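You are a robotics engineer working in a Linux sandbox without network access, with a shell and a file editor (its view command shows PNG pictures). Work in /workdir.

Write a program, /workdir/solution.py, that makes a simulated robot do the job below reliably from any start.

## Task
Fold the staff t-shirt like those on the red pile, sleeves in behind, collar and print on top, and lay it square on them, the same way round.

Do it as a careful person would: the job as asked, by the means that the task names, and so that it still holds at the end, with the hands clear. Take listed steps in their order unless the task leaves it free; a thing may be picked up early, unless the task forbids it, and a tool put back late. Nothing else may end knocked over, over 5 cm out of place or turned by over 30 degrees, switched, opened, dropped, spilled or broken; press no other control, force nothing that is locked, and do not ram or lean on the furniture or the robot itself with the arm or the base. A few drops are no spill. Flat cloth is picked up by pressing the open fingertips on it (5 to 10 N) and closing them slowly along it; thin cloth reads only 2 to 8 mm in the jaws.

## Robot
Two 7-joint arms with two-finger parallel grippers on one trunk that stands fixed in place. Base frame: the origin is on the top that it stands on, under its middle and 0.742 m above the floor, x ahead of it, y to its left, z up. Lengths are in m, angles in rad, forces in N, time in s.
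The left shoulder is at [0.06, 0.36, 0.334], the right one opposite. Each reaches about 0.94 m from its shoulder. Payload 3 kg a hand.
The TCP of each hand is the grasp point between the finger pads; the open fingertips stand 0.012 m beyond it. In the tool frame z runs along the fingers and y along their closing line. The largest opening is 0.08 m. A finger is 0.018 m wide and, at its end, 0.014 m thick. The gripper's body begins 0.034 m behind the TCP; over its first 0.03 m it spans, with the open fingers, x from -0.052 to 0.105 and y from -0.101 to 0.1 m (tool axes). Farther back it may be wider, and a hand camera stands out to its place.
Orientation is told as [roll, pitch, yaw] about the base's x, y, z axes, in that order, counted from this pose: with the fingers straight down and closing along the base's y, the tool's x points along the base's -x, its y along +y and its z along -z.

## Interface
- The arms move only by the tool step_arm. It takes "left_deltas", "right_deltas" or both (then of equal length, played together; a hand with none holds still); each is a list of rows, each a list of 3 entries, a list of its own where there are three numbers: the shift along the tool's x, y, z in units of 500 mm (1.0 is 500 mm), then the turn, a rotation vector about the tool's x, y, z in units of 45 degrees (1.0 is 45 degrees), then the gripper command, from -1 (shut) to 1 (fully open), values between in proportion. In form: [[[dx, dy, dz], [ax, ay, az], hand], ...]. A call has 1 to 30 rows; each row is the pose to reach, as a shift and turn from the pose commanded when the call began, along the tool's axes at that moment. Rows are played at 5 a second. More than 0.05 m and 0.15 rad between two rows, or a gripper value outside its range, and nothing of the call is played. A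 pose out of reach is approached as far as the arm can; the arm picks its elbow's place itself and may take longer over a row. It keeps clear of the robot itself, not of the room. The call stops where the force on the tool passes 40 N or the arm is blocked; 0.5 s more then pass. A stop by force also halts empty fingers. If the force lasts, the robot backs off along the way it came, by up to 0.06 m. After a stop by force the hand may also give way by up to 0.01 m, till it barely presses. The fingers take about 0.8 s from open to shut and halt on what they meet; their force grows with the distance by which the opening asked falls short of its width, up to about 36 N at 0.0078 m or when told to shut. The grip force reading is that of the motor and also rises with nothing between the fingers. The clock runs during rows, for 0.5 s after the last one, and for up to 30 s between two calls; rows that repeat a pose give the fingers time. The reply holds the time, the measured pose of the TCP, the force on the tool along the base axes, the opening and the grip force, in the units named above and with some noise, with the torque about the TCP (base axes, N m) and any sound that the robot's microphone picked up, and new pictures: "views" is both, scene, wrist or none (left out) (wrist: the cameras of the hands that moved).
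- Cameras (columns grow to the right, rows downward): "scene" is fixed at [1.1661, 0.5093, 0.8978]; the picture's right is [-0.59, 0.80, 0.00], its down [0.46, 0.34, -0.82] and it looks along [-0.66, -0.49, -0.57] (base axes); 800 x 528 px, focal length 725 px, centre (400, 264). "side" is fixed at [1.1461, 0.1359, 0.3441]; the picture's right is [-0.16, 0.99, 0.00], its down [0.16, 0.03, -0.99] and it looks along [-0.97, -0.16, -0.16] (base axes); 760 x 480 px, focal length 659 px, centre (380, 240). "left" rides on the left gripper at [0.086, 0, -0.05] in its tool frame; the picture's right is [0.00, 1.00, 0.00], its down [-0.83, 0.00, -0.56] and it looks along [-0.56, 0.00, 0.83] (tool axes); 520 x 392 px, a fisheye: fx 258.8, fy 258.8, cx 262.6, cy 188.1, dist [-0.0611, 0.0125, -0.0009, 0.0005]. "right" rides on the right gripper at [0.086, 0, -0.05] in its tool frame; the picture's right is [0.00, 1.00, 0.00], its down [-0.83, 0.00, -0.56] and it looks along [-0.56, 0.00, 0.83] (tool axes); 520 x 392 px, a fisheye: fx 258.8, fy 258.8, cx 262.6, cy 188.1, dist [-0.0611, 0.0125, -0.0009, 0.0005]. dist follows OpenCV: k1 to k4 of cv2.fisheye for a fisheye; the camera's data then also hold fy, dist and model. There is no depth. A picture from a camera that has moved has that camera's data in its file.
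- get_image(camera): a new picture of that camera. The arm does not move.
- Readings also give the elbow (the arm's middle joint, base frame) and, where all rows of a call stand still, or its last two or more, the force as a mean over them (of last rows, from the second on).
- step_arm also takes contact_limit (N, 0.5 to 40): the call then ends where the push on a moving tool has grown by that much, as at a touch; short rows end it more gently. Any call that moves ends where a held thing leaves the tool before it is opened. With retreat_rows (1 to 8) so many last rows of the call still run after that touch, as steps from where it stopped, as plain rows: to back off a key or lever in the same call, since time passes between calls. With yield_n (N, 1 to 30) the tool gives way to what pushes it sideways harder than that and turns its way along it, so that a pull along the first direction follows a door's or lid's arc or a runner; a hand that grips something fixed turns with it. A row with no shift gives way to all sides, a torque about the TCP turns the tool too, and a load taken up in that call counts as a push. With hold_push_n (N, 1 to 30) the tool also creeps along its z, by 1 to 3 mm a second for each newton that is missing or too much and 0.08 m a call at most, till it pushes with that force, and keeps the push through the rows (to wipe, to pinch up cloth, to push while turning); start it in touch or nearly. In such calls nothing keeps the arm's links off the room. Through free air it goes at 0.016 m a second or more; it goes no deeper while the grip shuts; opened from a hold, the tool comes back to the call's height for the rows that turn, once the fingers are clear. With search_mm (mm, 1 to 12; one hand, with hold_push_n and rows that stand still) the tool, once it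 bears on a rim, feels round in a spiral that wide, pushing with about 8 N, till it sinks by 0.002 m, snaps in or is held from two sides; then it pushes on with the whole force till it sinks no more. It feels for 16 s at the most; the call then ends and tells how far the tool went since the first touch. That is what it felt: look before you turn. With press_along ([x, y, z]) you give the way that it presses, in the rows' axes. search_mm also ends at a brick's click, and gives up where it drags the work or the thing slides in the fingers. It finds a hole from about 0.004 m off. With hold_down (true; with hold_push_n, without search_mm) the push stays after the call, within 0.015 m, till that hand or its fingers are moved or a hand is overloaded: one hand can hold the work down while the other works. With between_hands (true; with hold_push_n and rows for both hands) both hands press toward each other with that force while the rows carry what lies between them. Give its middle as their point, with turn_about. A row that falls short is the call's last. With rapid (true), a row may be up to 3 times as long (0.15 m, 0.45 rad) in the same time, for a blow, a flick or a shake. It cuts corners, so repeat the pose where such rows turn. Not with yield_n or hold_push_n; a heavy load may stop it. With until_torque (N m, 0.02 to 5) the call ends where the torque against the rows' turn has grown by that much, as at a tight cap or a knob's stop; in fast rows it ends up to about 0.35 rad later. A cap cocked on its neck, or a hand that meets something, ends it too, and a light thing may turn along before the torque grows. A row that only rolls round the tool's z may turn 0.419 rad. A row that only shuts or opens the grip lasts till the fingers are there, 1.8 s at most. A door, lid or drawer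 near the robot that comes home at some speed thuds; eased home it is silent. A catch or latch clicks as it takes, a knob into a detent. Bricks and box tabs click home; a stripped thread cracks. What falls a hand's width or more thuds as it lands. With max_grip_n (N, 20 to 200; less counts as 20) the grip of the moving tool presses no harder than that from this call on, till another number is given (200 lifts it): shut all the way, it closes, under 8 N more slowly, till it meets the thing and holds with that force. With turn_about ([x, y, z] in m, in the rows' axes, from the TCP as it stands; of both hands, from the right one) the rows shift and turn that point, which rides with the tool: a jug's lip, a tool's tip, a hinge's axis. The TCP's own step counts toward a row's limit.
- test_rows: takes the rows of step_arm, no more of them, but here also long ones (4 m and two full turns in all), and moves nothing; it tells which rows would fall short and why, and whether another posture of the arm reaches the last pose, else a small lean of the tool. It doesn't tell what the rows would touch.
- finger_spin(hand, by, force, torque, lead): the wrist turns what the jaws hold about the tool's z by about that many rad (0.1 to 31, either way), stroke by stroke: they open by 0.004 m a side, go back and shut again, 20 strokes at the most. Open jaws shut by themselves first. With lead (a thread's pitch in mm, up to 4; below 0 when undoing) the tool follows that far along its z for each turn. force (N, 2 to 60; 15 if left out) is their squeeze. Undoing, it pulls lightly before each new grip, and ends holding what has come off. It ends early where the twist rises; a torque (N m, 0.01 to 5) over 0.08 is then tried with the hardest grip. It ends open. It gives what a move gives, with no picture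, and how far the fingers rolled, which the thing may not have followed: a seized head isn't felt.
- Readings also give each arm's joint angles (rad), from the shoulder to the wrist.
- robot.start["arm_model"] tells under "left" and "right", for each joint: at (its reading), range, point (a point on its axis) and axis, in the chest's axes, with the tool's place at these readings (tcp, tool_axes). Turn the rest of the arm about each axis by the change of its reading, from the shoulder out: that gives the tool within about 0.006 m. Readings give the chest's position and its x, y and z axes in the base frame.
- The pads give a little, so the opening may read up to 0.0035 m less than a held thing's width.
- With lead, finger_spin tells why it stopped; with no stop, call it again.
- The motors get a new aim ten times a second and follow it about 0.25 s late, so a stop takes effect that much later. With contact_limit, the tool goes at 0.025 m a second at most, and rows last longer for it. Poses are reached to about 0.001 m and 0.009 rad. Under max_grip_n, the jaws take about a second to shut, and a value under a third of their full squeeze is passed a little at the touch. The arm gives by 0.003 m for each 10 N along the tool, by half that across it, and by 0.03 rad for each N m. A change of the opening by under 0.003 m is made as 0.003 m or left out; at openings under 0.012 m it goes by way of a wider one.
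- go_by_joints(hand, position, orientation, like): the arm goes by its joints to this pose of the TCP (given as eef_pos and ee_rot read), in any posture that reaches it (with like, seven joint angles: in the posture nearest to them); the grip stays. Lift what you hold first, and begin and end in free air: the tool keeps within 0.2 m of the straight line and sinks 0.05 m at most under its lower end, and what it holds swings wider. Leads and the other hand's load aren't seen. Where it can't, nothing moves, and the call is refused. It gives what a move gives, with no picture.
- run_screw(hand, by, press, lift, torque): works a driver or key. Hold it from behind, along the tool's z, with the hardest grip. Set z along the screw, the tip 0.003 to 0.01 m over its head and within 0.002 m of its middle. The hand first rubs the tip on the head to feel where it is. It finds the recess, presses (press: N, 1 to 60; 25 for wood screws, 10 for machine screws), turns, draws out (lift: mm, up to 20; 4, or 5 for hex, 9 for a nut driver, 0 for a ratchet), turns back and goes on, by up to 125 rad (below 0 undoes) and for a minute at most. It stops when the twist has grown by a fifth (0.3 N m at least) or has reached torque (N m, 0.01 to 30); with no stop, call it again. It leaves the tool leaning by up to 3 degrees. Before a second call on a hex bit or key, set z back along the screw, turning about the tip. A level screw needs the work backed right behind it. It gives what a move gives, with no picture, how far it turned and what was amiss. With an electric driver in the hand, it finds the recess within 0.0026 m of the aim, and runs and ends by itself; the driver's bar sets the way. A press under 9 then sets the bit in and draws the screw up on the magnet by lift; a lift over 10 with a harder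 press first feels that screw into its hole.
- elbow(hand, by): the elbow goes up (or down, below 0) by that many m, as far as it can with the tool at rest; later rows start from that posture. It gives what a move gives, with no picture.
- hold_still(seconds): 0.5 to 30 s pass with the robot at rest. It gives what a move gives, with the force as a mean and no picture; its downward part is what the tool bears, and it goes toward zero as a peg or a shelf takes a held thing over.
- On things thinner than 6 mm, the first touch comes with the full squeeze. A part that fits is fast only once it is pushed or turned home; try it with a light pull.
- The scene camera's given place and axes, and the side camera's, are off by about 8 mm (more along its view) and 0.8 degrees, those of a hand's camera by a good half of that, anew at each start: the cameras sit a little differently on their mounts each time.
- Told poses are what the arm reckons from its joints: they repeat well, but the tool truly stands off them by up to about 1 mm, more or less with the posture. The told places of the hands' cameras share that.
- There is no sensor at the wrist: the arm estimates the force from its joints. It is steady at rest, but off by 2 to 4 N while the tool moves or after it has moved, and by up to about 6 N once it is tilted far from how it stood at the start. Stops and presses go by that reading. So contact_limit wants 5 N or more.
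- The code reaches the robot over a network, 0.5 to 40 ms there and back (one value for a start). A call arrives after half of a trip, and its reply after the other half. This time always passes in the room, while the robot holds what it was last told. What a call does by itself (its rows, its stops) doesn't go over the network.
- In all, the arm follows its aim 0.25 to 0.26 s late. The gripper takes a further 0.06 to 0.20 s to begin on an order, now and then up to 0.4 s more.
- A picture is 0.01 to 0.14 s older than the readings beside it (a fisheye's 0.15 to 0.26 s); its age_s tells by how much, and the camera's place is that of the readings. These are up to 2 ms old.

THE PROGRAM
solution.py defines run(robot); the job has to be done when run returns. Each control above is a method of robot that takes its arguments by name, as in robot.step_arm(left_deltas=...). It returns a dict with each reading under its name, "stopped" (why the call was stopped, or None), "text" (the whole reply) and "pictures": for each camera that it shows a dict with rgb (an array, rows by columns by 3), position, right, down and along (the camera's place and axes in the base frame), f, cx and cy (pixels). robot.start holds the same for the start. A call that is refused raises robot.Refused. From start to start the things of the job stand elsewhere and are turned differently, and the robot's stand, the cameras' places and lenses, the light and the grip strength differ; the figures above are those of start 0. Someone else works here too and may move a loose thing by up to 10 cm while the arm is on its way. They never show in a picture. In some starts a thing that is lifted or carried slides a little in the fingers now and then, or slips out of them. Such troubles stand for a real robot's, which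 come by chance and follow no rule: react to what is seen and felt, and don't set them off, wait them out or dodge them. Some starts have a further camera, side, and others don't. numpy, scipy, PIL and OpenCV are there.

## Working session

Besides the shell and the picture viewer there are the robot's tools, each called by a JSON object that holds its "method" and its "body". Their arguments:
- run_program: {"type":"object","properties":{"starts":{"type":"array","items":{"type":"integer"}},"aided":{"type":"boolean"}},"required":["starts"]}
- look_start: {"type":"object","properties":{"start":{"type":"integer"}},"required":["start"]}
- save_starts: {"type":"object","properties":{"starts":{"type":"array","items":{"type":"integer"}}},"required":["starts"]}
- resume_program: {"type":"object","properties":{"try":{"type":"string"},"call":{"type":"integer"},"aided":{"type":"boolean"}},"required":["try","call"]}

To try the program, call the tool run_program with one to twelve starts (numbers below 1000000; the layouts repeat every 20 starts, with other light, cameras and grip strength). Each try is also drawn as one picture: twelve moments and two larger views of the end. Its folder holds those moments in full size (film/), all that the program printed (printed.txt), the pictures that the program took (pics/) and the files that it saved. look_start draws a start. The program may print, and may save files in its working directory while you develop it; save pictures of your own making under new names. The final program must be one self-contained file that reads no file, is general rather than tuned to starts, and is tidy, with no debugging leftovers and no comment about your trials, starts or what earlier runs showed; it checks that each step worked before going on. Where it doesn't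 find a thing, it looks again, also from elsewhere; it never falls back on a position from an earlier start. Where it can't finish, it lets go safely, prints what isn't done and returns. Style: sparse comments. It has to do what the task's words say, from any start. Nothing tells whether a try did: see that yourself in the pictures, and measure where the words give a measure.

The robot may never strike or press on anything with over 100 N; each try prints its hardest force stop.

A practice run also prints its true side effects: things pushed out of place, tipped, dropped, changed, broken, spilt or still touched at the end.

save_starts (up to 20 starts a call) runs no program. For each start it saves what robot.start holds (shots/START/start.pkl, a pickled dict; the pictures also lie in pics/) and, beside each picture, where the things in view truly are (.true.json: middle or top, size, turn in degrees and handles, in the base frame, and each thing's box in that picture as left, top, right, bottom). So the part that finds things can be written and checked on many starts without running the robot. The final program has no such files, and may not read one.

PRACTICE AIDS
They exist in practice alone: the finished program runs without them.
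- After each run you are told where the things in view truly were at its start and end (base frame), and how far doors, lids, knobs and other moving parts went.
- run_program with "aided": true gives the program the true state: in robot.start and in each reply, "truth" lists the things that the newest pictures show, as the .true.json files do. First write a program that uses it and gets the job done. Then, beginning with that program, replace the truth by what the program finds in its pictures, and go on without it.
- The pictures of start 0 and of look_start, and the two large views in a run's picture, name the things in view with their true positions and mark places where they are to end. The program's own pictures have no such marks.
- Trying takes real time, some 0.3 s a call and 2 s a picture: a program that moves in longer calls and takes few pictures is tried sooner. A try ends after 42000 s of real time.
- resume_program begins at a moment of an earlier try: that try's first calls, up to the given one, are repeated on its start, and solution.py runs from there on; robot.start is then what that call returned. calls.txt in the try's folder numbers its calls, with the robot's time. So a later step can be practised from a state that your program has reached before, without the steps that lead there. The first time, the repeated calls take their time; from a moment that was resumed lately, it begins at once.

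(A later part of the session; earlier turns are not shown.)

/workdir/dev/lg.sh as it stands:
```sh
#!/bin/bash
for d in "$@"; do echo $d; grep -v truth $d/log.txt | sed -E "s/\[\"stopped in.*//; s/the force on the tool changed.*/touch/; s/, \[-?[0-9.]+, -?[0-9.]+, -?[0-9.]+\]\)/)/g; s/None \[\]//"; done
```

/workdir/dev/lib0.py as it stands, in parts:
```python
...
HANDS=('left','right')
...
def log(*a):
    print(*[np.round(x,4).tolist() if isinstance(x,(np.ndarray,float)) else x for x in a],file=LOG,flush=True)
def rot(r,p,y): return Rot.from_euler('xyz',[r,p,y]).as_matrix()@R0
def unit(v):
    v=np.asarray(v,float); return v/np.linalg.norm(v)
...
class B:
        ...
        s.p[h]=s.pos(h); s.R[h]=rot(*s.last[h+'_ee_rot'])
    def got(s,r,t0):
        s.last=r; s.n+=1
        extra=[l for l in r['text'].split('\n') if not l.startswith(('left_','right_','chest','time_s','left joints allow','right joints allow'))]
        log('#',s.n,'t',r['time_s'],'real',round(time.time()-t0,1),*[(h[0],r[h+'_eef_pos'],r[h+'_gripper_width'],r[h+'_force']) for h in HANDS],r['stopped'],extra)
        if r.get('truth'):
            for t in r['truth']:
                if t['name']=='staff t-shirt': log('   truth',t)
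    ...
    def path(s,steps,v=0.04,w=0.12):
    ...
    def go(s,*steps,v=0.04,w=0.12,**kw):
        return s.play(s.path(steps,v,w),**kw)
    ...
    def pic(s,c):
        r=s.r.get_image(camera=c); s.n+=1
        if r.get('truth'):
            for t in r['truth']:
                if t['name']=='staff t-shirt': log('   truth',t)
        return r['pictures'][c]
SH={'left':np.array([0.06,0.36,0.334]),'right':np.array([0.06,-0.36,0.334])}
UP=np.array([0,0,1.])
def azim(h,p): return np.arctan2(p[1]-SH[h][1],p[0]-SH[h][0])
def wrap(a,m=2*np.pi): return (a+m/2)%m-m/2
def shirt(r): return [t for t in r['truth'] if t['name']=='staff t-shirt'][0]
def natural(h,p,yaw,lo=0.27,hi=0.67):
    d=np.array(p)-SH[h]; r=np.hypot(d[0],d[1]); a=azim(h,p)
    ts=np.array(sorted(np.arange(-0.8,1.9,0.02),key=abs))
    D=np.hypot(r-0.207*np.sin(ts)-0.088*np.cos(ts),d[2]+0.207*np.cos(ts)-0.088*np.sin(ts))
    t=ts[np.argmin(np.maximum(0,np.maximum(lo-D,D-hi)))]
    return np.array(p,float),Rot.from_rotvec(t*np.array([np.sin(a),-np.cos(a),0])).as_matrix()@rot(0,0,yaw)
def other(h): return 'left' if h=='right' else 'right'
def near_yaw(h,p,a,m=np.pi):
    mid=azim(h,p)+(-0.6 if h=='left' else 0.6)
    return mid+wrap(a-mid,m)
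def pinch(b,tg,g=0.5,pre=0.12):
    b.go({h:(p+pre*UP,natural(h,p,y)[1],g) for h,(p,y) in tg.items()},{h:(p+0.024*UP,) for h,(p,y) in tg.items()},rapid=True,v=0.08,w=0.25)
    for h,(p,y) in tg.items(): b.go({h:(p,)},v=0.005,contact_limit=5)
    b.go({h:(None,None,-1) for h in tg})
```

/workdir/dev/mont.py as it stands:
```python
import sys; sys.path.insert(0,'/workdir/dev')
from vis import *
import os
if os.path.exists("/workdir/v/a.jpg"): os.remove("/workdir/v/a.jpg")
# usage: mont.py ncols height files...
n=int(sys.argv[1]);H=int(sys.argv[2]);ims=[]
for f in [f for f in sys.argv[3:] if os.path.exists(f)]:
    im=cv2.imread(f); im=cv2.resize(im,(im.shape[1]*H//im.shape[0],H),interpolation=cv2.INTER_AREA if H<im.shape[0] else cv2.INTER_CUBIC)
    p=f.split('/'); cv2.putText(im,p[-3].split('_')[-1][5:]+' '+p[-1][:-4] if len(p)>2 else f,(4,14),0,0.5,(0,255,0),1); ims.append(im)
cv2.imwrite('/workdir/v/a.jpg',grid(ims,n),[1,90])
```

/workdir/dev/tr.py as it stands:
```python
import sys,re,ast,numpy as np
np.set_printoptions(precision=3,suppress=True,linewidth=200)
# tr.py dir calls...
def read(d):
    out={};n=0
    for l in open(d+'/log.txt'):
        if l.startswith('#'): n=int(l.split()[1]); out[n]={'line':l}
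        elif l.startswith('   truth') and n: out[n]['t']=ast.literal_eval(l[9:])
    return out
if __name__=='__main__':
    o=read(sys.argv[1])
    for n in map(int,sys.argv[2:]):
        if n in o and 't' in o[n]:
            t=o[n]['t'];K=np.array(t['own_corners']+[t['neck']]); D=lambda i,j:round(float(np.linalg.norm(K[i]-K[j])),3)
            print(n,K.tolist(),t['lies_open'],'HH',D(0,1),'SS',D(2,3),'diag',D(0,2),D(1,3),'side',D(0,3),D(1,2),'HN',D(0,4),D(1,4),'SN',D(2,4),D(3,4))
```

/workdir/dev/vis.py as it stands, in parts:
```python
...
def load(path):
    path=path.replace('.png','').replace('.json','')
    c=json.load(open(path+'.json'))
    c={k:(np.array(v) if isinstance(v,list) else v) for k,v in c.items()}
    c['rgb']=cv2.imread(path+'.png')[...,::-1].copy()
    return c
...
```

View /workdir/v/a.jpg

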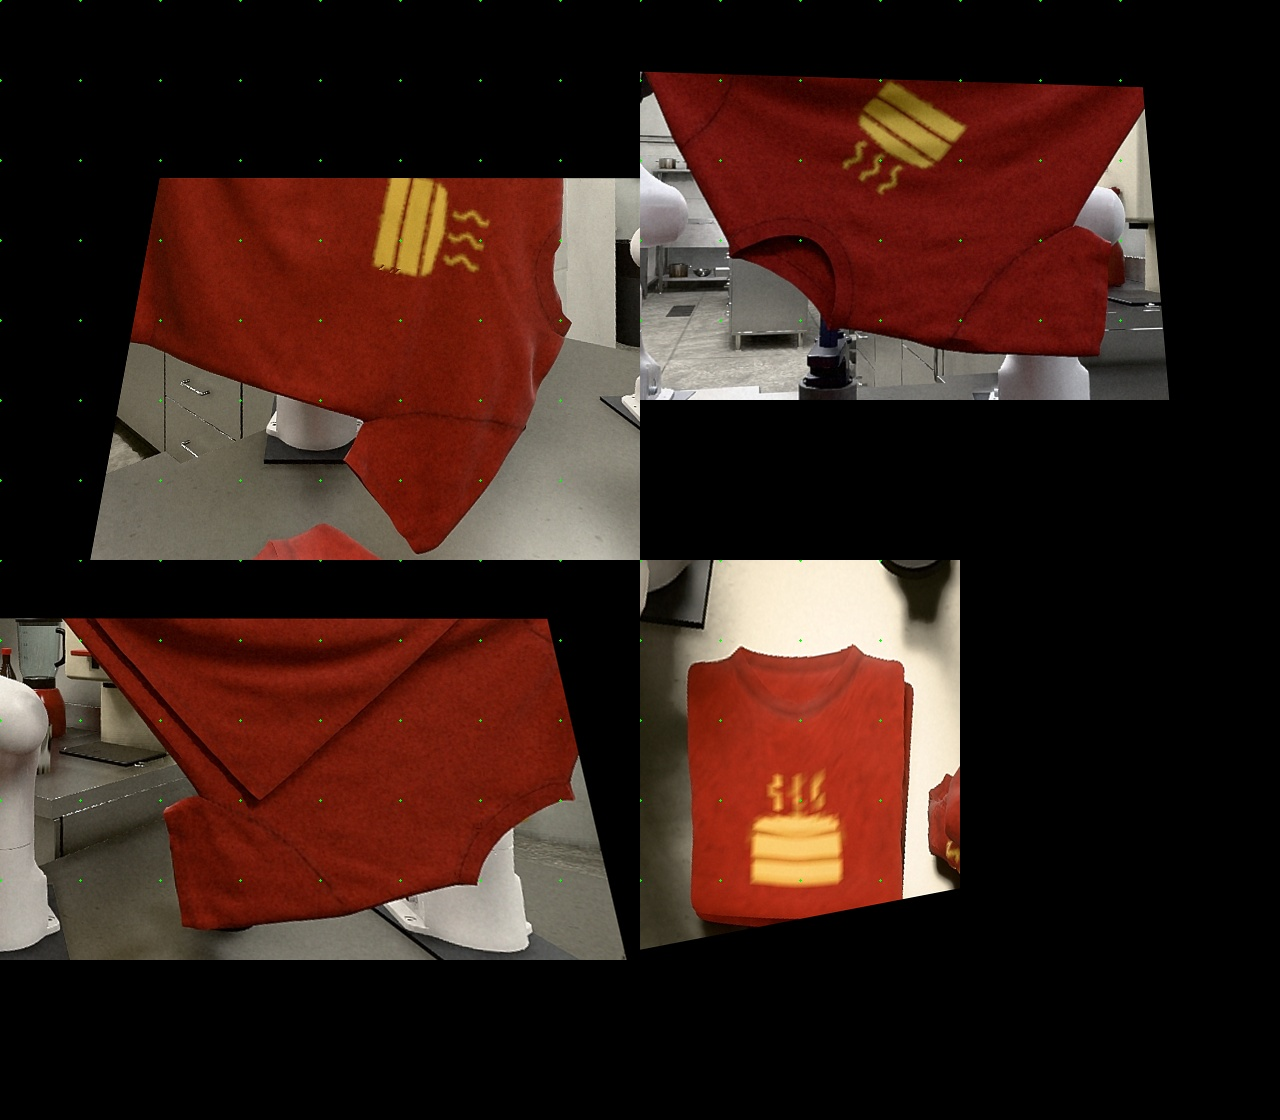

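```bash
cd /workdir
cat >> dev/lib0.py <<'EOF'
def tilted(h,p,R,axis,pref=0.,lo=0.26,hi=0.68):
    best=None
    for t in sorted(np.arange(-1.3,1.3,0.03),key=abs):
        Q=Rot.from_rotvec((t+pref)*np.asarray(axis)).as_matrix()@R; z=Q[:,2]
        e=SH[h]-(p-0.207*z); a=e@z; D=np.hypot(a,np.linalg.norm(e-a*z)-0.088)
        c=max(0,lo-D,D-hi)
        if best is None or c<best[0]: best=(c,Q)
        if c==0: break
    return np.array(p,float),best[1]
def ang(v): return np.arctan2(v[1],v[0])
def dirv(a): return np.array([np.cos(a),np.sin(a),0])
EOF
cat > dev/e4.py <<'EOF'
LAY={360:(0,15,.26,1),405:(1,2,.30,2),412:(3,8,.34,1),376:(8,8,.34,3),424:(9,0,.32,3),495:(19,0,.28,1),396:(13,0,.24,2),374:(15,12,.24,3),
     421:(5,0,.42,1),303:(16,0,.47,2),300:(17,0,.39,1),333:(12,0,.47,1)}
F=dict(rapid=True,v=0.075,w=0.25)
N=lambda h,p,y,g=None:{h:natural(h,p,y)+(g,)}
def run(robot):
    b=B(robot); T=shirt(robot.start)
    lay,al,t0,var=LAY[round(T['centre'][0]*1000)]; al=np.radians(al)
    pile=robot.start['truth'][1]; zt=pile['foot_top_z'][0]-0.02
    A=pile['yaw']<122; s=1 if A else -1
    hs='right' if A else 'left'; hh=other(hs)
    u=dirv(al); w=s*dirv(al+np.pi/2); O=SH[hh]+(0.17 if lay in(12,16,19,5) else 0.14)*u-t0*w; O[2]=zt
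    L=lambda d,t,z=0:O+d*u+t*w+z*UP
    KP=lambda:np.array(shirt(b.last)['own_corners']+[shirt(b.last)['neck']])
    def flat(p): return np.array([p[0],p[1],zt])
    b.go(dict(left=((0.4,0.45,0.52),rot(0,0.6,0.)),right=((0.42,-0.12,0.52),rot(0,0.6,0.3))),dict(n=2),views='wrist',**F)
    c=np.array(T['centre']); tip=np.array(T['own_corners'][2])
    d=unit((tip-c)*[1,1,0]); p=flat(tip-0.008*d+0.01*np.cross(UP,d))
    y1=near_yaw(hs,p,ang(d))
    b.go({**N(hh,(0.42,0.58*s,0.35),-s*1.0)},{**N(hs,p+0.25*UP,y1)},dict(n=2),views='wrist',**F)
    pinch(b,{hs:(p,y1)})
    # tail
    Q=np.array([0.38,0.2,zt]) if A else np.array([0.28,-0.16,zt]); e=unit([0.1,-1,0]) if A else unit([0.35,1,0])
    if A: Q=L(0.2,0.45); e=-w
    y1=azim(hs,Q)
    b.go(N(hs,p+0.4*UP,y1),N(hs,(Q+p)/2+0.84*UP,y1),N(hs,Q+0.08*e+0.78*UP,y1),**F)
    b.go(N(hs,Q+0.55*UP+0.3*e,y1),N(hs,Q+0.40*UP+0.62*e,azim(hs,Q+0.62*e)),views='scene')
    K=KP(); p=flat(K[0]+0.016*e)
    y2=near_yaw(hh,p,ang(e),2*np.pi)
    b.go({hh:(p+0.17*UP-0.04*e,natural(hh,p+0.1*UP,y2)[1])},dict(n=2),views='wrist',**F)
    pinch(b,{hh:(p,y2)},pre=0.06,g=0.25)
    def two(ps,ph): return {**N(hs,ps,ang(w)),**N(hh,ph,ang(-w))}
    tc=0.13
    dg=lambda d,z,k=0.365:two(L(d,tc-0.12-k,z),L(d,tc-0.12+k,z))
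    b.go({hh:(p+0.15*UP,)},dg(0.12,0.58,0.34),dg(0.06,0.56),dict(n=4),views='both',**F)
    b.go(dg(0.06,0.48),dg(0.3,0.27,0.355),dict(n=2),views='both')
    b.go({hs:natural(hs,L(0.3,tc-0.35,0.13),ang(w))},{hs:(None,None,0.5)})
    K=KP(); p=flat(K[3]+0.018*unit(u-0.6*w))
    y3=near_yaw(hs,p,ang(u-0.6*w))
    b.go({hs:(b.p[hs]+0.1*UP,)},{hs:(p+0.2*UP,natural(hs,p,y3)[1])},dict(n=2),views='both',**F)
    pinch(b,{hs:(p,y3)},pre=0.06,g=0.25)
    near=(2,1)
    b.go({hs:(p+0.15*UP,)},**F)
    for it in range(1 if A else 2):
        def sd(d,z,dd=0,dz=0.12,k=0.245): return two(L(d+dd,0.415-k,z+dz),L(d,0.415+k,z))
        b.go(sd(0.12,0.6,k=0.23),sd(0.04,0.6),dict(n=4),views='scene',**F)
        b.pic('side')
        b.go(sd(0.0,0.56,-0.07),sd(0.02,0.46),sd(0.27,0.22),sd(0.22,0.10,0.02,0.08),sd(0.25,0.04,0,0.0,0.23),v=0.035)
        b.go({h:(None,None,1) for h in HANDS})
        b.go({h:(b.p[h]+0.1*UP,) for h in HANDS},{hs:(L(0.15,0.05,0.3),rot(0,0.3,ang(w))),hh:(L(0.15,0.66,0.3),rot(0,0.3,ang(-w)))},dict(n=2),views='both',**F)
        K=KP(); S,H,Nk=flat(K[near[0]]),flat(K[near[1]]),flat(K[4])
        if not A and it==0:
            ps=S+0.018*u; ph=H+0.018*unit(u-w)
            pinch(b,{hs:(ps,near_yaw(hs,ps,ang(u),2*np.pi)),hh:(ph,near_yaw(hh,ph,ang(u-w),2*np.pi))},g=0.25)
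            b.go({h:(b.p[h]+0.15*UP+0.05*u,) for h in HANDS},**F)
            near=(3,0)
    ws=dirv(ang(S-Nk)-s*np.radians(68.2)); wh=dirv(ang(H-Nk)-s*np.radians(19.2))
    lat=lambda v:s*np.cross(UP,v)
    pa=Nk+0.135*lat(ws)+0.022*ws; pc=H-0.095*lat(wh)-0.018*wh
    log('ridge',pa,pc,np.linalg.norm(pa-pc),ws,wh,w)
    pinch(b,{hs:(pa,near_yaw(hs,pa,ang(ws),2*np.pi)),hh:(pc,near_yaw(hh,pc,ang(-wh),2*np.pi))},g=0.25)
    def rg(d,z,tilt=0,k=0.31):
        ax=np.cross(UP,u)
        return {hs:tilted(hs,L(d,0.35-k,z),Rot.from_rotvec(tilt*ax).as_matrix()@rot(0,0,ang(w)),u),hh:tilted(hh,L(d,0.35+k,z),Rot.from_rotvec(tilt*ax).as_matrix()@rot(0,0,ang(-w)),u)}
    b.go({h:(b.p[h]+0.1*UP,) for h in HANDS},rg(0.12,0.3,k=0.3),rg(0.07,0.54),dict(n=5),views='both')
    b.pic('side')
    b.go(rg(0.07,0.50),rg(0.185,0.375),rg(0.285,0.27),v=0.025,views='scene')
    b.go(rg(0.1,0.13,0.2),rg(0.0,0.03,0.45),v=0.025,views='both')
    b.go({h:(None,None,-0.3) for h in HANDS})
    b.go(rg(-0.015,0.08,0.45))
    b.go({hs:(L(0.15,0.05,0.3),rot(0,0.3,ang(w)),1),hh:(L(0.15,0.66,0.3),rot(0,0.3,ang(-w)),1)},dict(n=2),views='both',**F)
    K=KP(); Nk=flat(K[4])
    P=np.array(pile['centre']); P[2]=zt+0.04; a=dirv(np.radians(pile['yaw']-90)); l=np.cross(UP,a)
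    if var==3:
        k=0.105; hn,hf=hs,hh
        return
    k=0.095 if var==1 else 0.118
    hn,hf=hh,hs
    t=0.022 if var==1 else 0.028
    pts={hn:Nk-k*u+t*w,hf:Nk+k*u+t*w}
    yw={hn:ang(u),hf:ang(u)+s*np.pi} if var==1 else {hn:ang(-w),hf:ang(-w)}
    if var==2 and A: yw={hn:ang(-w),hf:ang(w)}
    if var==2 and not A: yw={hn:ang(-w),hf:ang(w)}
    b.go({hf:(pts[hf]+0.2*UP,rot(0,0,yw[hf]))},{hn:(L(0.2,0.4,0.25),rot(0,0,ang(-w)))},**F)
    pinch(b,{h:(pts[h],yw[h]) for h in HANDS},g=0.5 if var==1 else 0.2)
    turn=wrap(ang(a)-ang(w))
    def hold(c,f,pref=0):
        Rz=Rot.from_rotvec(f*turn*UP).as_matrix(); ax=np.cross(UP,Rz@w)
        return {h:tilted(h,c+Rz@u*k*(1 if h==hf else -1),Rz@rot(0,0,yw[h]),ax,pref) for h in HANDS}
    c0=Nk+t*w
    b.go(hold(c0+0.1*UP+0.03*w,0),hold(c0+0.4*UP+0.05*w+0.05*u,0),hold(c0+0.72*UP+0.07*u,0.3),dict(n=3),views='both')
    b.pic('side')
    b.go(hold(P-0.1*a+0.70*UP,1),hold(P-0.135*a+0.67*UP,1),dict(n=5),views='both',v=0.03,w=0.1)
    b.pic('side')
    b.go(hold(P-0.13*a+0.63*UP,1),hold(P+0.19*a+0.32*UP,1),v=0.03,views='scene')
    b.go(hold(P-0.02*a+0.16*UP,1),hold(P-0.135*a+0.03*UP,1,-0.3),v=0.03,views='both')
    b.go({h:(None,None,0) for h in HANDS})
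    b.go({h:(b.p[h]+0.1*UP,) for h in HANDS})
    b.go(dict(left=((0.4,0.35,0.4),rot(0,0,-1),1)),dict(right=(P+0.36*UP+0.04*dirv(azim('right',P)),rot(0,0.55,azim('right',P)),1)),dict(n=2),views='both',**F)
    b.pic('side')
EOF
sed -i 's/376:(8,8,.34,3),424:(9,0,.32,3)/376:(8,8,.34,2),424:(9,0,.32,1)/; s/374:(15,12,.24,3)/374:(15,12,.24,2)/' dev/e4.py
python3 - <<'EOF'
s=open('/workdir/dev/lib0.py').read()
s=s.replace("        s.last=r; s.n+=1\n","        s.last=r; s.n+=1; s.save(r)\n").replace("r=s.r.get_image(camera=c); s.n+=1","r=s.r.get_image(camera=c); s.n+=1; s.save(r)")
s=s.replace("    def got(s,r,t0):","""    def save(s,r):
        import json
        for c,v in (r.get('pictures') or {}).items():
            cv2.imwrite(f'c{s.n:03d}_{c}.png',v['rgb'][...,::-1])
            json.dump({k:(x.tolist() if isinstance(x,np.ndarray) else x) for k,x in v.items() if k!='rgb'},open(f'c{s.n:03d}_{c}.json','w'))
    def got(s,r,t0):""")
open('/workdir/dev/lib0.py','w').write(s)
s=open('/workdir/dev/mont.py').read()
s=s.replace("p[-3].split('_')[-1][5:]","p[1].split('_')[-1][5:]")
open('/workdir/dev/mont.py','w').write(s)
EOF
cat dev/lib0.py dev/e4.py > solution.py
cat > dev/fake.py <<'EOF'
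# kinematic dry run: catches exceptions and over-long rows
import sys,pickle,json,os,numpy as np
from scipy.spatial.transform import Rotation as Rot
R0=np.diag([-1.,1,-1])
class Fake:
    class Refused(Exception): pass
    def __init__(s,n):
        s.start=pickle.load(open(f'/workdir/shots/{n}/start.pkl','rb')); s.start['truth']=json.load(open(f'/workdir/shots/{n}/pics/000_scene.true.json'))['things']
        s.st=dict(s.start); s.st['pictures']={}
    def step_arm(s,rapid=False,**k):
        for h in('left','right'):
            rows=k.get(h+'_deltas')
            if not rows: continue
            assert len(rows)<=30
            p=np.array(s.st[h+'_eef_pos']);R=Rot.from_euler('xyz',s.st[h+'_ee_rot']).as_matrix()@R0
            d=np.array([[0,0,0]]+[r[0] for r in rows])*.5; w=Rot.from_rotvec(np.array([[0,0,0]]+[r[1] for r in rows])*np.pi/4)
            m=3 if rapid else 1
            assert np.linalg.norm(np.diff(d,axis=0),axis=1).max()<=.05*m and (w[:-1].inv()*w[1:]).magnitude().max()<=.15*m
            assert all(abs(r[2])<=1 for r in rows)
            s.st[h+'_eef_pos']=list(p+R@d[-1]); s.st[h+'_ee_rot']=list(Rot.from_matrix(R@w[-1].as_matrix()@R0).as_euler('xyz')); n=len(rows)
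        s.st['time_s']+=n*.2+.5
        return dict(s.st)
    def get_image(s,camera): return dict(s.st,pictures={camera:s.start['pictures'][camera]})
    def hold_still(s,seconds): return dict(s.st)
os.makedirs('/tmp/fk',exist_ok=True); os.chdir('/tmp/fk'); sys.path.insert(0,'/workdir')
import solution,time
for n in sys.argv[1:]:
    t=time.time(); f=Fake(n); solution.run(f); print(n,f.st['time_s'],time.time()-t)
EOF
python3 dev/fake.py 0 1 5 16
```

```text
0 109.80000000000001 0.16315412521362305
1 105.80000000000003 0.1643521785736084
5 135.6 0.2124195098876953
16 130.20000000000002 0.21256589889526367
```

{"method": "run_program", "body": {"starts": [0,1,3,8,9,13,15,19,5,12,16,17], "aided": true}}

```text
start 0: the program ran to its end; ended at 125 s after 52 calls; force stops 2, the hardest at 98 N; side effects: none; picture: runs/007_start0/film.png
truly, at the start (base frame, m): staff t-shirt middle [0.36, 0.183, 0.042], its own corners (two of the hem, then the upper outer ends) [[0.391, 0.094, 0.003], [0.339, 0.189, 0.0], [0.502, 0.135, 0.01], [0.319, 0.101, -0.001]], the middle of its top edge [0.365, 0.297, 0.003], 12% lying open; folded staff t-shirt middle [0.401, -0.142, 0.028], turned 107.0 degrees; folded staff t-shirt middle [0.405, -0.135, 0.008], turned 104.0 degrees
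truly, at the end (base frame, m): staff t-shirt middle [0.42, -0.196, 0.066], its own corners (two of the hem, then the upper outer ends) [[0.453, -0.196, 0.039], [0.546, -0.162, 0.094], [0.357, -0.137, 0.045], [0.449, -0.154, 0.038]], the middle of its top edge [0.374, -0.138, 0.04], 17% lying open; folded staff t-shirt middle [0.401, -0.142, 0.028], turned 107.0 degrees; folded staff t-shirt middle [0.405, -0.135, 0.008], turned 104.0 degrees

start 1: the program ran to its end; ended at 131 s after 54 calls; force stops 1, the hardest at 76 N; side effects: none; picture: runs/007_start1/film.png
truly, at the start (base frame, m): staff t-shirt middle [0.405, 0.124, 0.038], its own corners (two of the hem, then the upper outer ends) [[0.393, 0.218, -0.001], [0.424, 0.114, -0.004], [0.276, 0.199, 0.006], [0.462, 0.196, -0.005]], the middle of its top edge [0.377, 0.013, -0.001], 12% lying open; folded staff t-shirt middle [0.348, -0.193, 0.024], turned 82.0 degrees; folded staff t-shirt middle [0.355, -0.188, 0.004], turned 79.0 degrees
truly, at the end (base frame, m): staff t-shirt middle [0.277, 0.704, 0.019], its own corners (two of the hem, then the upper outer ends) [[0.419, 0.742, 0.013], [0.16, 0.647, 0.048], [0.233, 0.805, -0.005], [0.212, 0.843, -0.003]], the middle of its top edge [0.171, 0.672, -0.004], 19% lying open

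start 3: the program ran to its end; ended at 109 s after 51 calls; force stops 1, the hardest at 51 N; side effects: none; picture: runs/007_start3/film.png
truly, at the start (base frame, m): staff t-shirt middle [0.412, 0.079, 0.038], its own corners (two of the hem, then the upper outer ends) [[0.389, 0.171, -0.001], [0.433, 0.072, -0.004], [0.275, 0.138, 0.006], [0.46, 0.157, -0.004]], the middle of its top edge [0.398, -0.034, -0.001], 12% lying open; folded staff t-shirt middle [0.36, -0.266, 0.024], turned 89.0 degrees; folded staff t-shirt middle [0.365, -0.26, 0.004], turned 86.0 degrees
truly, at the end (base frame, m): staff t-shirt middle [0.258, 0.696, 0.023], its own corners (two of the hem, then the upper outer ends) [[0.194, 0.773, 0.02], [0.266, 0.695, 0.04], [0.31, 0.609, 0.003], [0.256, 0.737, -0.004]], the middle of its top edge [0.147, 0.613, -0.004], 17% lying open

start 8: the program ran to its end; ended at 124 s after 51 calls; force stops 0; side effects: none; picture: runs/007_start8/film.png
truly, at the start (base frame, m): staff t-shirt middle [0.376, 0.064, 0.035], its own corners (two of the hem, then the upper outer ends) [[0.398, -0.028, -0.004], [0.356, 0.072, -0.007], [0.512, 0.002, 0.003], [0.327, -0.013, -0.008]], the middle of its top edge [0.393, 0.177, -0.004], 12% lying open; folded staff t-shirt middle [0.399, -0.299, 0.021], turned 89.0 degrees; folded staff t-shirt middle [0.404, -0.293, 0.001], turned 87.0 degrees
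truly, at the end (base frame, m): staff t-shirt middle [0.27, 0.438, 0.001], its own corners (two of the hem, then the upper outer ends) [[0.232, 0.832, -0.007], [0.253, 0.515, 0.006], [0.289, 0.206, 0.01], [0.457, 0.554, -0.003]], the middle of its top edge [0.337, 0.214, -0.007], 48% lying open; folded staff t-shirt middle [0.399, -0.299, 0.021], turned 89.0 degrees; folded staff t-shirt middle [0.404, -0.293, 0.001], turned 87.0 degrees

start 9: the program ran to its end; ended at 118 s after 52 calls; force stops 0; side effects: none; picture: runs/007_start9/film.png
truly, at the start (base frame, m): staff t-shirt middle [0.424, 0.104, 0.038], its own corners (two of the hem, then the upper outer ends) [[0.421, 0.198, -0.001], [0.442, 0.092, -0.004], [0.303, 0.192, 0.006], [0.488, 0.169, -0.004]], the middle of its top edge [0.384, -0.004, -0.001], 12% lying open; folded staff t-shirt middle [0.355, -0.214, 0.024], turned 81.0 degrees; folded staff t-shirt middle [0.361, -0.209, 0.004], turned 79.0 degrees
truly, at the end (base frame, m): staff t-shirt middle [0.267, 0.601, 0.028], its own corners (two of the hem, then the upper outer ends) [[0.311, 0.674, -0.004], [0.326, 0.549, 0.003], [0.288, 0.543, 0.001], [0.187, 0.652, 0.048]], the middle of its top edge [0.319, 0.633, 0.012], 15% lying open

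start 13: the program ran to its end; ended at 131 s after 51 calls; force stops 2, the hardest at 192 N; side effects: none; picture: runs/007_start13/film.png
truly, at the start (base frame, m): staff t-shirt middle [0.396, 0.184, 0.034], its own corners (two of the hem, then the upper outer ends) [[0.374, 0.276, -0.005], [0.416, 0.176, -0.008], [0.259, 0.245, 0.002], [0.445, 0.261, -0.008]], the middle of its top edge [0.38, 0.071, -0.005], 12% lying open; folded staff t-shirt middle [0.359, -0.103, 0.02], turned 98.0 degrees; folded staff t-shirt middle [0.363, -0.097, 0.0], turned 95.0 degrees
truly, at the end (base frame, m): staff t-shirt middle [0.314, -0.219, 0.045], its own corners (two of the hem, then the upper outer ends) [[0.338, -0.266, -0.008], [0.178, 0.043, -0.008], [0.178, -0.246, 0.002], [0.25, -0.242, 0.064]], the middle of its top edge [0.382, -0.213, 0.067], 21% lying open; folded staff t-shirt middle [0.359, -0.103, 0.02], turned 98.0 degrees; folded staff t-shirt middle [0.363, -0.097, 0.0], turned 95.0 degrees

start 15: the program ran to its end; ended at 106 s after 51 calls; force stops 1, the hardest at 55 N; side effects: none; picture: runs/007_start15/film.png
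truly, at the start (base frame, m): staff t-shirt middle [0.374, 0.199, 0.035], its own corners (two of the hem, then the upper outer ends) [[0.345, 0.288, -0.004], [0.395, 0.192, -0.007], [0.233, 0.248, 0.003], [0.417, 0.28, -0.007]], the middle of its top edge [0.368, 0.085, -0.004], 12% lying open; folded staff t-shirt middle [0.329, -0.141, 0.021], turned 117.0 degrees; folded staff t-shirt middle [0.331, -0.133, 0.002], turned 115.0 degrees
truly, at the end (base frame, m): staff t-shirt middle [0.25, 0.752, 0.014], its own corners (two of the hem, then the upper outer ends) [[0.198, 0.887, -0.007], [0.182, 0.657, -0.007], [0.142, 0.663, -0.007], [0.339, 0.889, -0.007]], the middle of its top edge [0.232, 0.685, -0.004], 22% lying open

start 19: the program ran to its end; ended at 119 s after 51 calls; force stops 3, the hardest at 74 N; side effects: none; picture: runs/007_start19/film.png
truly, at the start (base frame, m): staff t-shirt middle [0.495, 0.132, 0.043], its own corners (two of the hem, then the upper outer ends) [[0.491, 0.227, 0.004], [0.514, 0.121, 0.001], [0.373, 0.218, 0.011], [0.558, 0.199, 0.0]], the middle of its top edge [0.458, 0.024, 0.004], 12% lying open; folded staff t-shirt middle [0.357, -0.151, 0.028], turned 90.0 degrees; folded staff t-shirt middle [0.362, -0.145, 0.009], turned 88.0 degrees
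truly, at the end (base frame, m): staff t-shirt middle [0.325, 0.356, 0.009], its own corners (two of the hem, then the upper outer ends) [[0.375, 0.709, 0.001], [0.251, 0.662, 0.001], [0.333, 0.166, 0.004], [0.304, 0.238, 0.007]], the middle of its top edge [0.389, 0.071, 0.001], 48% lying open; folded staff t-shirt middle [0.357, -0.151, 0.029], turned 90.0 degrees; folded staff t-shirt middle [0.362, -0.145, 0.009], turned 88.0 degrees

start 5: the program crashed; ended at 59 s after 24 calls; force stops 0; side effects: staff shirt on the floor; picture: runs/007_start5/film.png
truly, at the start (base frame, m): staff t-shirt middle [0.421, -0.047, 0.037], its own corners (two of the hem, then the upper outer ends) [[0.351, 0.016, -0.002], [0.443, -0.042, -0.006], [0.274, -0.074, 0.004], [0.418, 0.045, -0.006]], the middle of its top edge [0.472, -0.149, -0.002], 12% lying open; folded staff t-shirt middle [0.56, -0.357, 0.022], turned 132.0 degrees; folded staff t-shirt middle [0.56, -0.349, 0.003], turned 130.0 degrees
truly, at the end (base frame, m): folded staff t-shirt middle [0.56, -0.357, 0.022], turned 132.0 degrees; folded staff t-shirt middle [0.56, -0.349, 0.003], turned 130.0 degrees
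Traceback (most recent call last):
  File "solution.py", line 159, in run
    K=KP(); S,H,Nk=flat(K[near[0]]),flat(K[near[1]]),flat(K[4])
  File "solution.py", line 122, in <lambda>
    KP=lambda:np.array(shirt(b.last)['own_corners']+[shirt(b.last)['neck']])
                       ~~~~~^^^^^^^^
  File "solution.py", line 84, in shirt
    def shirt(r): return [t for t in r['truth'] if t['name']=='staff t-shirt'][0]
                         ~~~~~~~~~~~~~~~~~~~~~~~~~~~~~~~~~~~~~~~~~~~~~~~~~~~~~^^^
IndexError: list index out of range

start 12: the program ran to its end; ended at 151 s after 62 calls; force stops 3, the hardest at 46 N; side effects: none; picture: runs/007_start12/film.png
truly, at the start (base frame, m): staff t-shirt middle [0.333, 0.055, 0.038], its own corners (two of the hem, then the upper outer ends) [[0.25, 0.102, -0.001], [0.353, 0.065, -0.004], [0.195, -0.002, 0.006], [0.31, 0.144, -0.005]], the middle of its top edge [0.405, -0.034, -0.001], 12% lying open; folded staff t-shirt middle [0.595, -0.189, 0.024], turned 155.0 degrees; folded staff t-shirt middle [0.592, -0.182, 0.004], turned 152.0 degrees
truly, at the end (base frame, m): staff t-shirt middle [0.327, -0.548, 0.02], its own corners (two of the hem, then the upper outer ends) [[0.361, -0.658, -0.004], [0.396, -0.529, 0.053], [0.255, -0.593, -0.005], [0.466, -0.574, 0.005]], the middle of its top edge [0.22, -0.438, 0.02], 19% lying open; folded staff t-shirt middle [0.627, -0.205, 0.024], turned 149.0 degrees; folded staff t-shirt middle [0.607, -0.187, 0.004], turned 150.0 degrees

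start 16: the program ran to its end; ended at 156 s after 63 calls; force stops 3, the hardest at 96 N; side effects: none; picture: runs/007_start16/film.png
truly, at the start (base frame, m): staff t-shirt middle [0.303, 0.069, 0.041], its own corners (two of the hem, then the upper outer ends) [[0.219, 0.112, 0.002], [0.322, 0.079, -0.001], [0.167, 0.006, 0.009], [0.277, 0.157, -0.001]], the middle of its top edge [0.378, -0.017, 0.002], 12% lying open; folded staff t-shirt middle [0.558, -0.231, 0.027], turned 157.0 degrees; folded staff t-shirt middle [0.555, -0.224, 0.007], turned 154.0 degrees
truly, at the end (base frame, m): staff t-shirt middle [0.291, -0.537, 0.018], its own corners (two of the hem, then the upper outer ends) [[0.136, -0.589, 0.024], [0.486, -0.595, 0.002], [0.171, -0.471, -0.002], [0.467, -0.556, -0.001]], the middle of its top edge [0.294, -0.554, 0.001], 23% lying open; folded staff t-shirt middle [0.56, -0.233, 0.027], turned 156.0 degrees; folded staff t-shirt middle [0.555, -0.224, 0.007], turned 154.0 degrees

start 17: the program crashed; ended at 57 s after 24 calls; force stops 0; side effects: staff shirt on the floor; picture: runs/007_start17/film.png
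truly, at the start (base frame, m): staff t-shirt middle [0.3, -0.039, 0.036], its own corners (two of the hem, then the upper outer ends) [[0.377, -0.094, -0.003], [0.279, -0.046, -0.006], [0.443, 0.004, 0.004], [0.313, -0.129, -0.007]], the middle of its top edge [0.238, 0.057, -0.003], 12% lying open; folded staff t-shirt middle [0.515, -0.348, 0.021], turned 131.0 degrees; folded staff t-shirt middle [0.515, -0.34, 0.002], turned 129.0 degrees
truly, at the end (base frame, m): folded staff t-shirt middle [0.515, -0.348, 0.021], turned 131.0 degrees; folded staff t-shirt middle [0.515, -0.34, 0.002], turned 129.0 degrees
Traceback (most recent call last):
  File "solution.py", line 159, in run
    K=KP(); S,H,Nk=flat(K[near[0]]),flat(K[near[1]]),flat(K[4])
  File "solution.py", line 122, in <lambda>
    KP=lambda:np.array(shirt(b.last)['own_corners']+[shirt(b.last)['neck']])
                       ~~~~~^^^^^^^^
  File "solution.py", line 84, in shirt
    def shirt(r): return [t for t in r['truth'] if t['name']=='staff t-shirt'][0]
                         ~~~~~~~~~~~~~~~~~~~~~~~~~~~~~~~~~~~~~~~~~~~~~~~~~~~~~^^^
IndexError: list index out of range
```

```bash
cd /workdir; for d in runs/007*; do bash dev/lg.sh $d | grep -E "runs|reach|stopped in|Ref|ridge" | grep -v touch | sed -E "s/real.*\) /: /; s/approached as far as the arm can//" | cut -c1-170 | head -8; done; ls runs/007_start19/c*.png | xargs -n1 basename | tr '\n' ' '
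```

```text
runs/007_start0
# 6 t 18.4 : None ['right hand out of reach, : row 14 (row 14: the arm is stretched; short by 0.038 m and 0.122 rad)']
# 16 t 40.8 : stopped in row 3 (right hand): the force on the tool passed its limit at 98 N (the readings are from after the stop); the commanded pose is now the measured
ridge [0.2049, 0.2016, -0.002] [0.3634, 0.3709, -0.002] 0.2319 [-0.9499, 0.3126, 0.0] [0.5121, 0.8589, 0.0] [-0.2588, 0.9659, 0.0]
# 29 t 70.5 : stopped in row 14 (right hand): the force on the tool passed its limit at 54 N (the readings are from after the stop); the commanded pose is now the measure
# 37 t 90.3 : None ["left hand out of reach, : row 3 (row 3: the arm would meet the robot's body; short by 0.017 m and 0.07 rad)", 'stops so far: 2, the hardest at 98 N']
# 38 t 91.5 : None ["left hand out of reach, : row 1 (row 1: the arm would meet the robot's body; short by 0.005 m and 0.0 rad)", 'stops so far: 2, the hardest at 98 N']
# 42 t 102.1 : None ["left hand out of reach, : row 1 (row 1: the arm would meet the robot's body; short by 0.029 m and 0.122 rad)", 'stops so far: 2, the hardest at 98 N
runs/007_start1
# 6 t 18.5 : None ['right hand out of reach, : row 15 (row 15: the arm is stretched; short by 0.054 m and 0.052 rad)']
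# 9 t 26.8 : stopped in row 3 (left hand): the force on the tool passed its limit at 76 N (the readings are from after the stop); the commanded pose is now the measured o
# 15 t 44.2 : None ['right hand out of reach, : row 9 (row 9: the arm would meet the other arm; short by 0.034 m and 0.07 rad)', 'stops so far: 1, the hardest at 76 N']
# 20 t 55.9 : stopped in row 11 (right hand): the held thing left the tool; the commanded pose is now the measured one ['stops so far: 1, the hardest at 76 N', 'stopped i
ridge [0.2079, 0.8223, -0.006] [0.1189, 0.7409, -0.006] 0.1206 [0.9999, 0.0155, 0.0] [-0.6435, -0.7654, 0.0] [-0.0349, 0.9994, 0.0]
# 25 t 68.1 : None ['right hand out of reach, : row 5 (row 5: the arm is stretched; short by 0.014 m and 0.035 rad)', 'stops so far: 1, the hardest at 76 N']
# 26 t 69.3 : None ['right hand out of reach, : row 1 (row 1: the arm is stretched; short by 0.004 m and 0.0 rad)', 'stops so far: 1, the hardest at 76 N']
runs/007_start12
# 12 t 30.9 : stopped in row 13 (left hand): the force on the tool passed its limit at 41 N (the readings are from after the stop); the commanded pose is now the measured
# 13 t 32.0 : stopped in row 3 (left hand): the force on the tool passed its limit at 45 N (the readings are from after the stop); the commanded pose is now the measured 
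# 25 t 67.8 : None ['left hand out of reach, : row 7 (row 7: the arm would meet the other arm; short by 0.035 m and 0.105 rad)', 'stops so far: 2, the hardest at 45 N']
# 26 t 69.1 : None ["left hand out of reach, : row 4 (row 4: the arm would meet the robot's body; short by 0.004 m and 0.0 rad)", 'stops so far: 2, the hardest at 45 N']
# 27 t 75.4 : None ['right hand out of reach, : row 21 (row 21: the arm would meet the other arm; short by 0.003 m and 0.0 rad)', 'stops so far: 2, the hardest at 45 N']
# 29 t 81.6 : None ['left hand out of reach, : row 1 (row 1: the arm would meet the other arm; short by 0.033 m and 0.0 rad)', 'right hand out of reach, approached as far
# 30 t 82.3 : None ['left hand out of reach, : row 1 (row 1: the arm would meet the other arm; short by 0.071 m and 0.157 rad)', 'stops so far: 2, the hardest at 45 N']
runs/007_start13
# 6 t 14.9 : None ['right hand out of reach, : row 15 (row 15: the arm is stretched; short by 0.065 m and 0.052 rad)']
# 9 t 23.3 : stopped in row 3 (left hand): the force on the tool passed its limit at 72 N (the readings are from after the stop); the commanded pose is now the measured o
# 16 t 38.0 : stopped in row 3 (right hand): the force on the tool passed its limit at 192 N (the readings are from after the stop); the commanded pose is now the measure
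ridge [0.2066, 0.2721, -0.01] [0.1703, 0.3128, -0.01] 0.0545 [-0.2318, 0.9728, 0.0] [-0.9999, 0.0134, 0.0] [0.0, 1.0, 0.0]
# 25 t 58.7 : None ['left hand out of reach, : row 4 (row 4: the arm would meet the other arm; short by 0.007 m and 0.017 rad)', 'stops so far: 2, the hardest at 192 N']
# 26 t 64.7 : None ['right hand out of reach, : row 26 (row 26: the arm would meet the other arm; short by 0.007 m and 0.0 rad)', 'stops so far: 2, the hardest at 192 N']
# 27 t 65.7 : None ['left hand out of reach, : row 2 (row 2: the arm would meet the other arm; short by 0.004 m and 0.0 rad)', 'stops so far: 2, the hardest at 192 N']
runs/007_start15
# 6 t 15.1 : None ['right hand out of reach, : row 14 (row 14: the arm is stretched; short by 0.027 m and 0.087 rad)']
# 9 t 22.9 : stopped in row 3 (left hand): the force on the tool passed its limit at 55 N (the readings are from after the stop); the commanded pose is now the measured o
# 12 t 28.3 : stopped in row 12 (right hand): the held thing left the tool; the commanded pose is now the measured one ['stops so far: 1, the hardest at 55 N', 'stopped i
# 15 t 36.5 : None ['right hand out of reach, : row 9 (row 9: the arm is stretched; short by 0.028 m and 0.052 rad)', 'stops so far: 1, the hardest at 55 N']
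# 16 t 37.8 : None ['right hand out of reach, : row 1 (row 1: the arm is stretched; short by 0.072 m and 0.122 rad)', 'stops so far: 1, the hardest at 55 N']
# 17 t 39.0 : None ['right hand out of reach, : row 1 (row 1: the arm is stretched; short by 0.003 m and 0.0 rad)', 'stops so far: 1, the hardest at 55 N']
# 19 t 41.0 : None ['right hand out of reach, : row 1 (row 1: the arm is stretched; short by 0.056 m and 0.0 rad)', 'stops so far: 1, the hardest at 55 N']
runs/007_start16
# 15 t 39.3 : None ['left hand out of reach, : row 9 (row 9: joint 1 at its end (1 is at the shoulder); short by 0.055 m and 0.105 rad)']
# 16 t 40.6 : None ['left hand out of reach, : row 1 (row 1: joint 1 at its end (1 is at the shoulder); short by 0.063 m and 0.07 rad)']
# 17 t 41.9 : None ['left hand out of reach, : row 1 (row 1: joint 1 at its end (1 is at the shoulder); short by 0.004 m and 0.0 rad)']
# 19 t 43.9 : None ['left hand out of reach, : row 1 (row 1: joint 1 at its end (1 is at the shoulder); short by 0.068 m and 0.0 rad)']
# 22 t 53.6 : stopped in row 28 (left hand): the force on the tool passed its limit at 96 N (the readings are from after the stop); the commanded pose is now the measured
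# 25 t 58.8 : None ['left hand out of reach, : row 4 (row 4: joint 1 at its end (1 is at the shoulder); short by 0.03 m and 0.105 rad)', 'stops so far: 1, the hardest at 
# 26 t 60.0 : None ['left hand out of reach, : row 1 (row 1: joint 1 at its end (1 is at the shoulder); short by 0.005 m and 0.0 rad)', 'stops so far: 1, the hardest at 9
runs/007_start17
runs/007_start19
# 6 t 17.4 : None ['right hand out of reach, : row 13 (row 13: the arm is stretched; short by 0.006 m and 0.017 rad)']
# 9 t 25.4 : stopped in row 3 (left hand): the force on the tool passed its limit at 74 N (the readings are from after the stop); the commanded pose is now the measured o
ridge [0.2632, 0.2308, -0.001] [0.4141, 0.7008, -0.001] 0.4937 [-0.177, 0.9842, 0.0] [0.1841, 0.9829, 0.0] [0.0, 1.0, 0.0]
# 37 t 88.4 : None ['left hand out of reach, : row 6 (row 6: the arm would meet the other arm; short by 0.005 m and 0.017 rad)', 'stops so far: 1, the hardest at 74 N']
# 38 t 89.3 : None ['left hand out of reach, : row 2 (row 2: the arm would meet the other arm; short by 0.007 m and 0.0 rad)', 'stops so far: 1, the hardest at 74 N']
# 39 t 95.0 : stopped in row 26 (right hand): the force on the tool passed its limit at 40 N (the readings are from after the stop); the commanded pose is now the measure
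# 41 t 97.8 : None ['left hand out of reach, : row 1 (row 1: the arm would meet the other arm; short by 0.009 m and 0.052 rad)', 'stops so far: 2, the hardest at 74 N']
runs/007_start3
# 6 t 19.2 : None ['right hand out of reach, : row 16 (row 16: the arm is stretched; short by 0.035 m and 0.017 rad)']
ridge [0.2859, 0.5889, -0.006] [0.2516, 0.6149, -0.006] 0.0431 [-0.1056, -0.9944, 0.0] [0.8331, 0.5532, 0.0] [-0.1392, 0.9903, 0.0]
# 25 t 63.0 : None ["right hand out of reach, : row 11 (row 11: the arm would meet the robot's body; short by 0.037 m and 0.209 rad)"]
# 26 t 64.7 : None ["right hand out of reach, : row 3 (row 3: the arm would meet the robot's body; short by 0.005 m and 0.0 rad)"]
# 27 t 68.5 : None ['left hand out of reach, : row 16 (row 16: the arm would meet the other arm; short by 0.006 m and 0.0 rad)']
# 29 t 70.5 : None ['right hand out of reach, : row 1 (row 1: the arm would meet the other arm; short by 0.028 m and 0.0 rad)']
# 37 t 89.8 : None ['right hand out of reach, : row 4 (row 4: the arm is stretched; short by 0.013 m and 0.035 rad)']
runs/007_start5
# 12 t 30.9 : stopped in row 15 (right hand): the held thing left the tool; the commanded pose is now the measured one ['stopped in row 15 (right hand): the held thing le
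runs/007_start8
# 6 t 15.6 : None ['right hand out of reach, : row 16 (row 16: the arm is stretched; short by 0.046 m and 0.052 rad)']
ridge [0.2613, 0.2042, -0.009] [0.3948, 0.5807, -0.009] 0.3995 [-0.1954, 0.9807, 0.0] [0.0988, 0.9951, 0.0] [-0.1392, 0.9903, 0.0]
# 37 t 87.6 : None ['left hand out of reach, : row 3 (row 3: the arm would meet the other arm; short by 0.058 m and 0.105 rad)']
# 38 t 88.5 : None ['left hand out of reach, : row 2 (row 2: the arm would meet the other arm; short by 0.005 m and 0.0 rad)']
# 41 t 98.5 : None ['left hand out of reach, : row 1 (row 1: the arm would meet the other arm; short by 0.014 m and 0.052 rad)']
runs/007_start9
# 15 t 40.7 : None ['right hand out of reach, : row 9 (row 9: the arm would meet the other arm; short by 0.047 m and 0.105 rad)']
# 16 t 42.0 : None ['right hand out of reach, : row 1 (row 1: the arm would meet the other arm; short by 0.074 m and 0.052 rad)']
# 17 t 43.2 : None ['right hand out of reach, : row 1 (row 1: the arm would meet the other arm; short by 0.005 m and 0.0 rad)']
# 19 t 45.0 : None ['right hand out of reach, : row 1 (row 1: the arm would meet the other arm; short by 0.071 m and 0.0 rad)']
ridge [0.3671, 0.5756, -0.006] [0.2533, 0.7725, -0.006] 0.2274 [-0.8017, -0.5978, 0.0] [-0.9899, 0.1419, 0.0] [0.0, 1.0, 0.0]
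# 25 t 61.1 : None ['right hand out of reach, : row 9 (row 9: the arm is stretched; short by 0.026 m and 0.122 rad)']
# 26 t 62.0 : None ['right hand out of reach, : row 2 (row 2: the arm is stretched; short by 0.007 m and 0.0 rad)']
c001_left.png c001_right.png c002_left.png c002_right.png c007_scene.png c008_left.png c012_left.png c012_right.png c012_scene.png c013_left.png c013_right.png c013_scene.png c015_right.png c015_scene.png c020_scene.png c021_side.png c024_left.png c024_right.png c024_scene.png c029_left.png c029_right.png c029_scene.png c030_side.png c031_scene.png c032_left.png c032_right.png c032_scene.png c035_left.png c035_right.png c035_scene.png c041_left.png c041_right.png c041_scene.png c042_side.png c044_side.png c046_scene.png c047_left.png c047_right.png c047_scene.png c050_left.png c050_right.png c050_scene.png c051_side.png 
```

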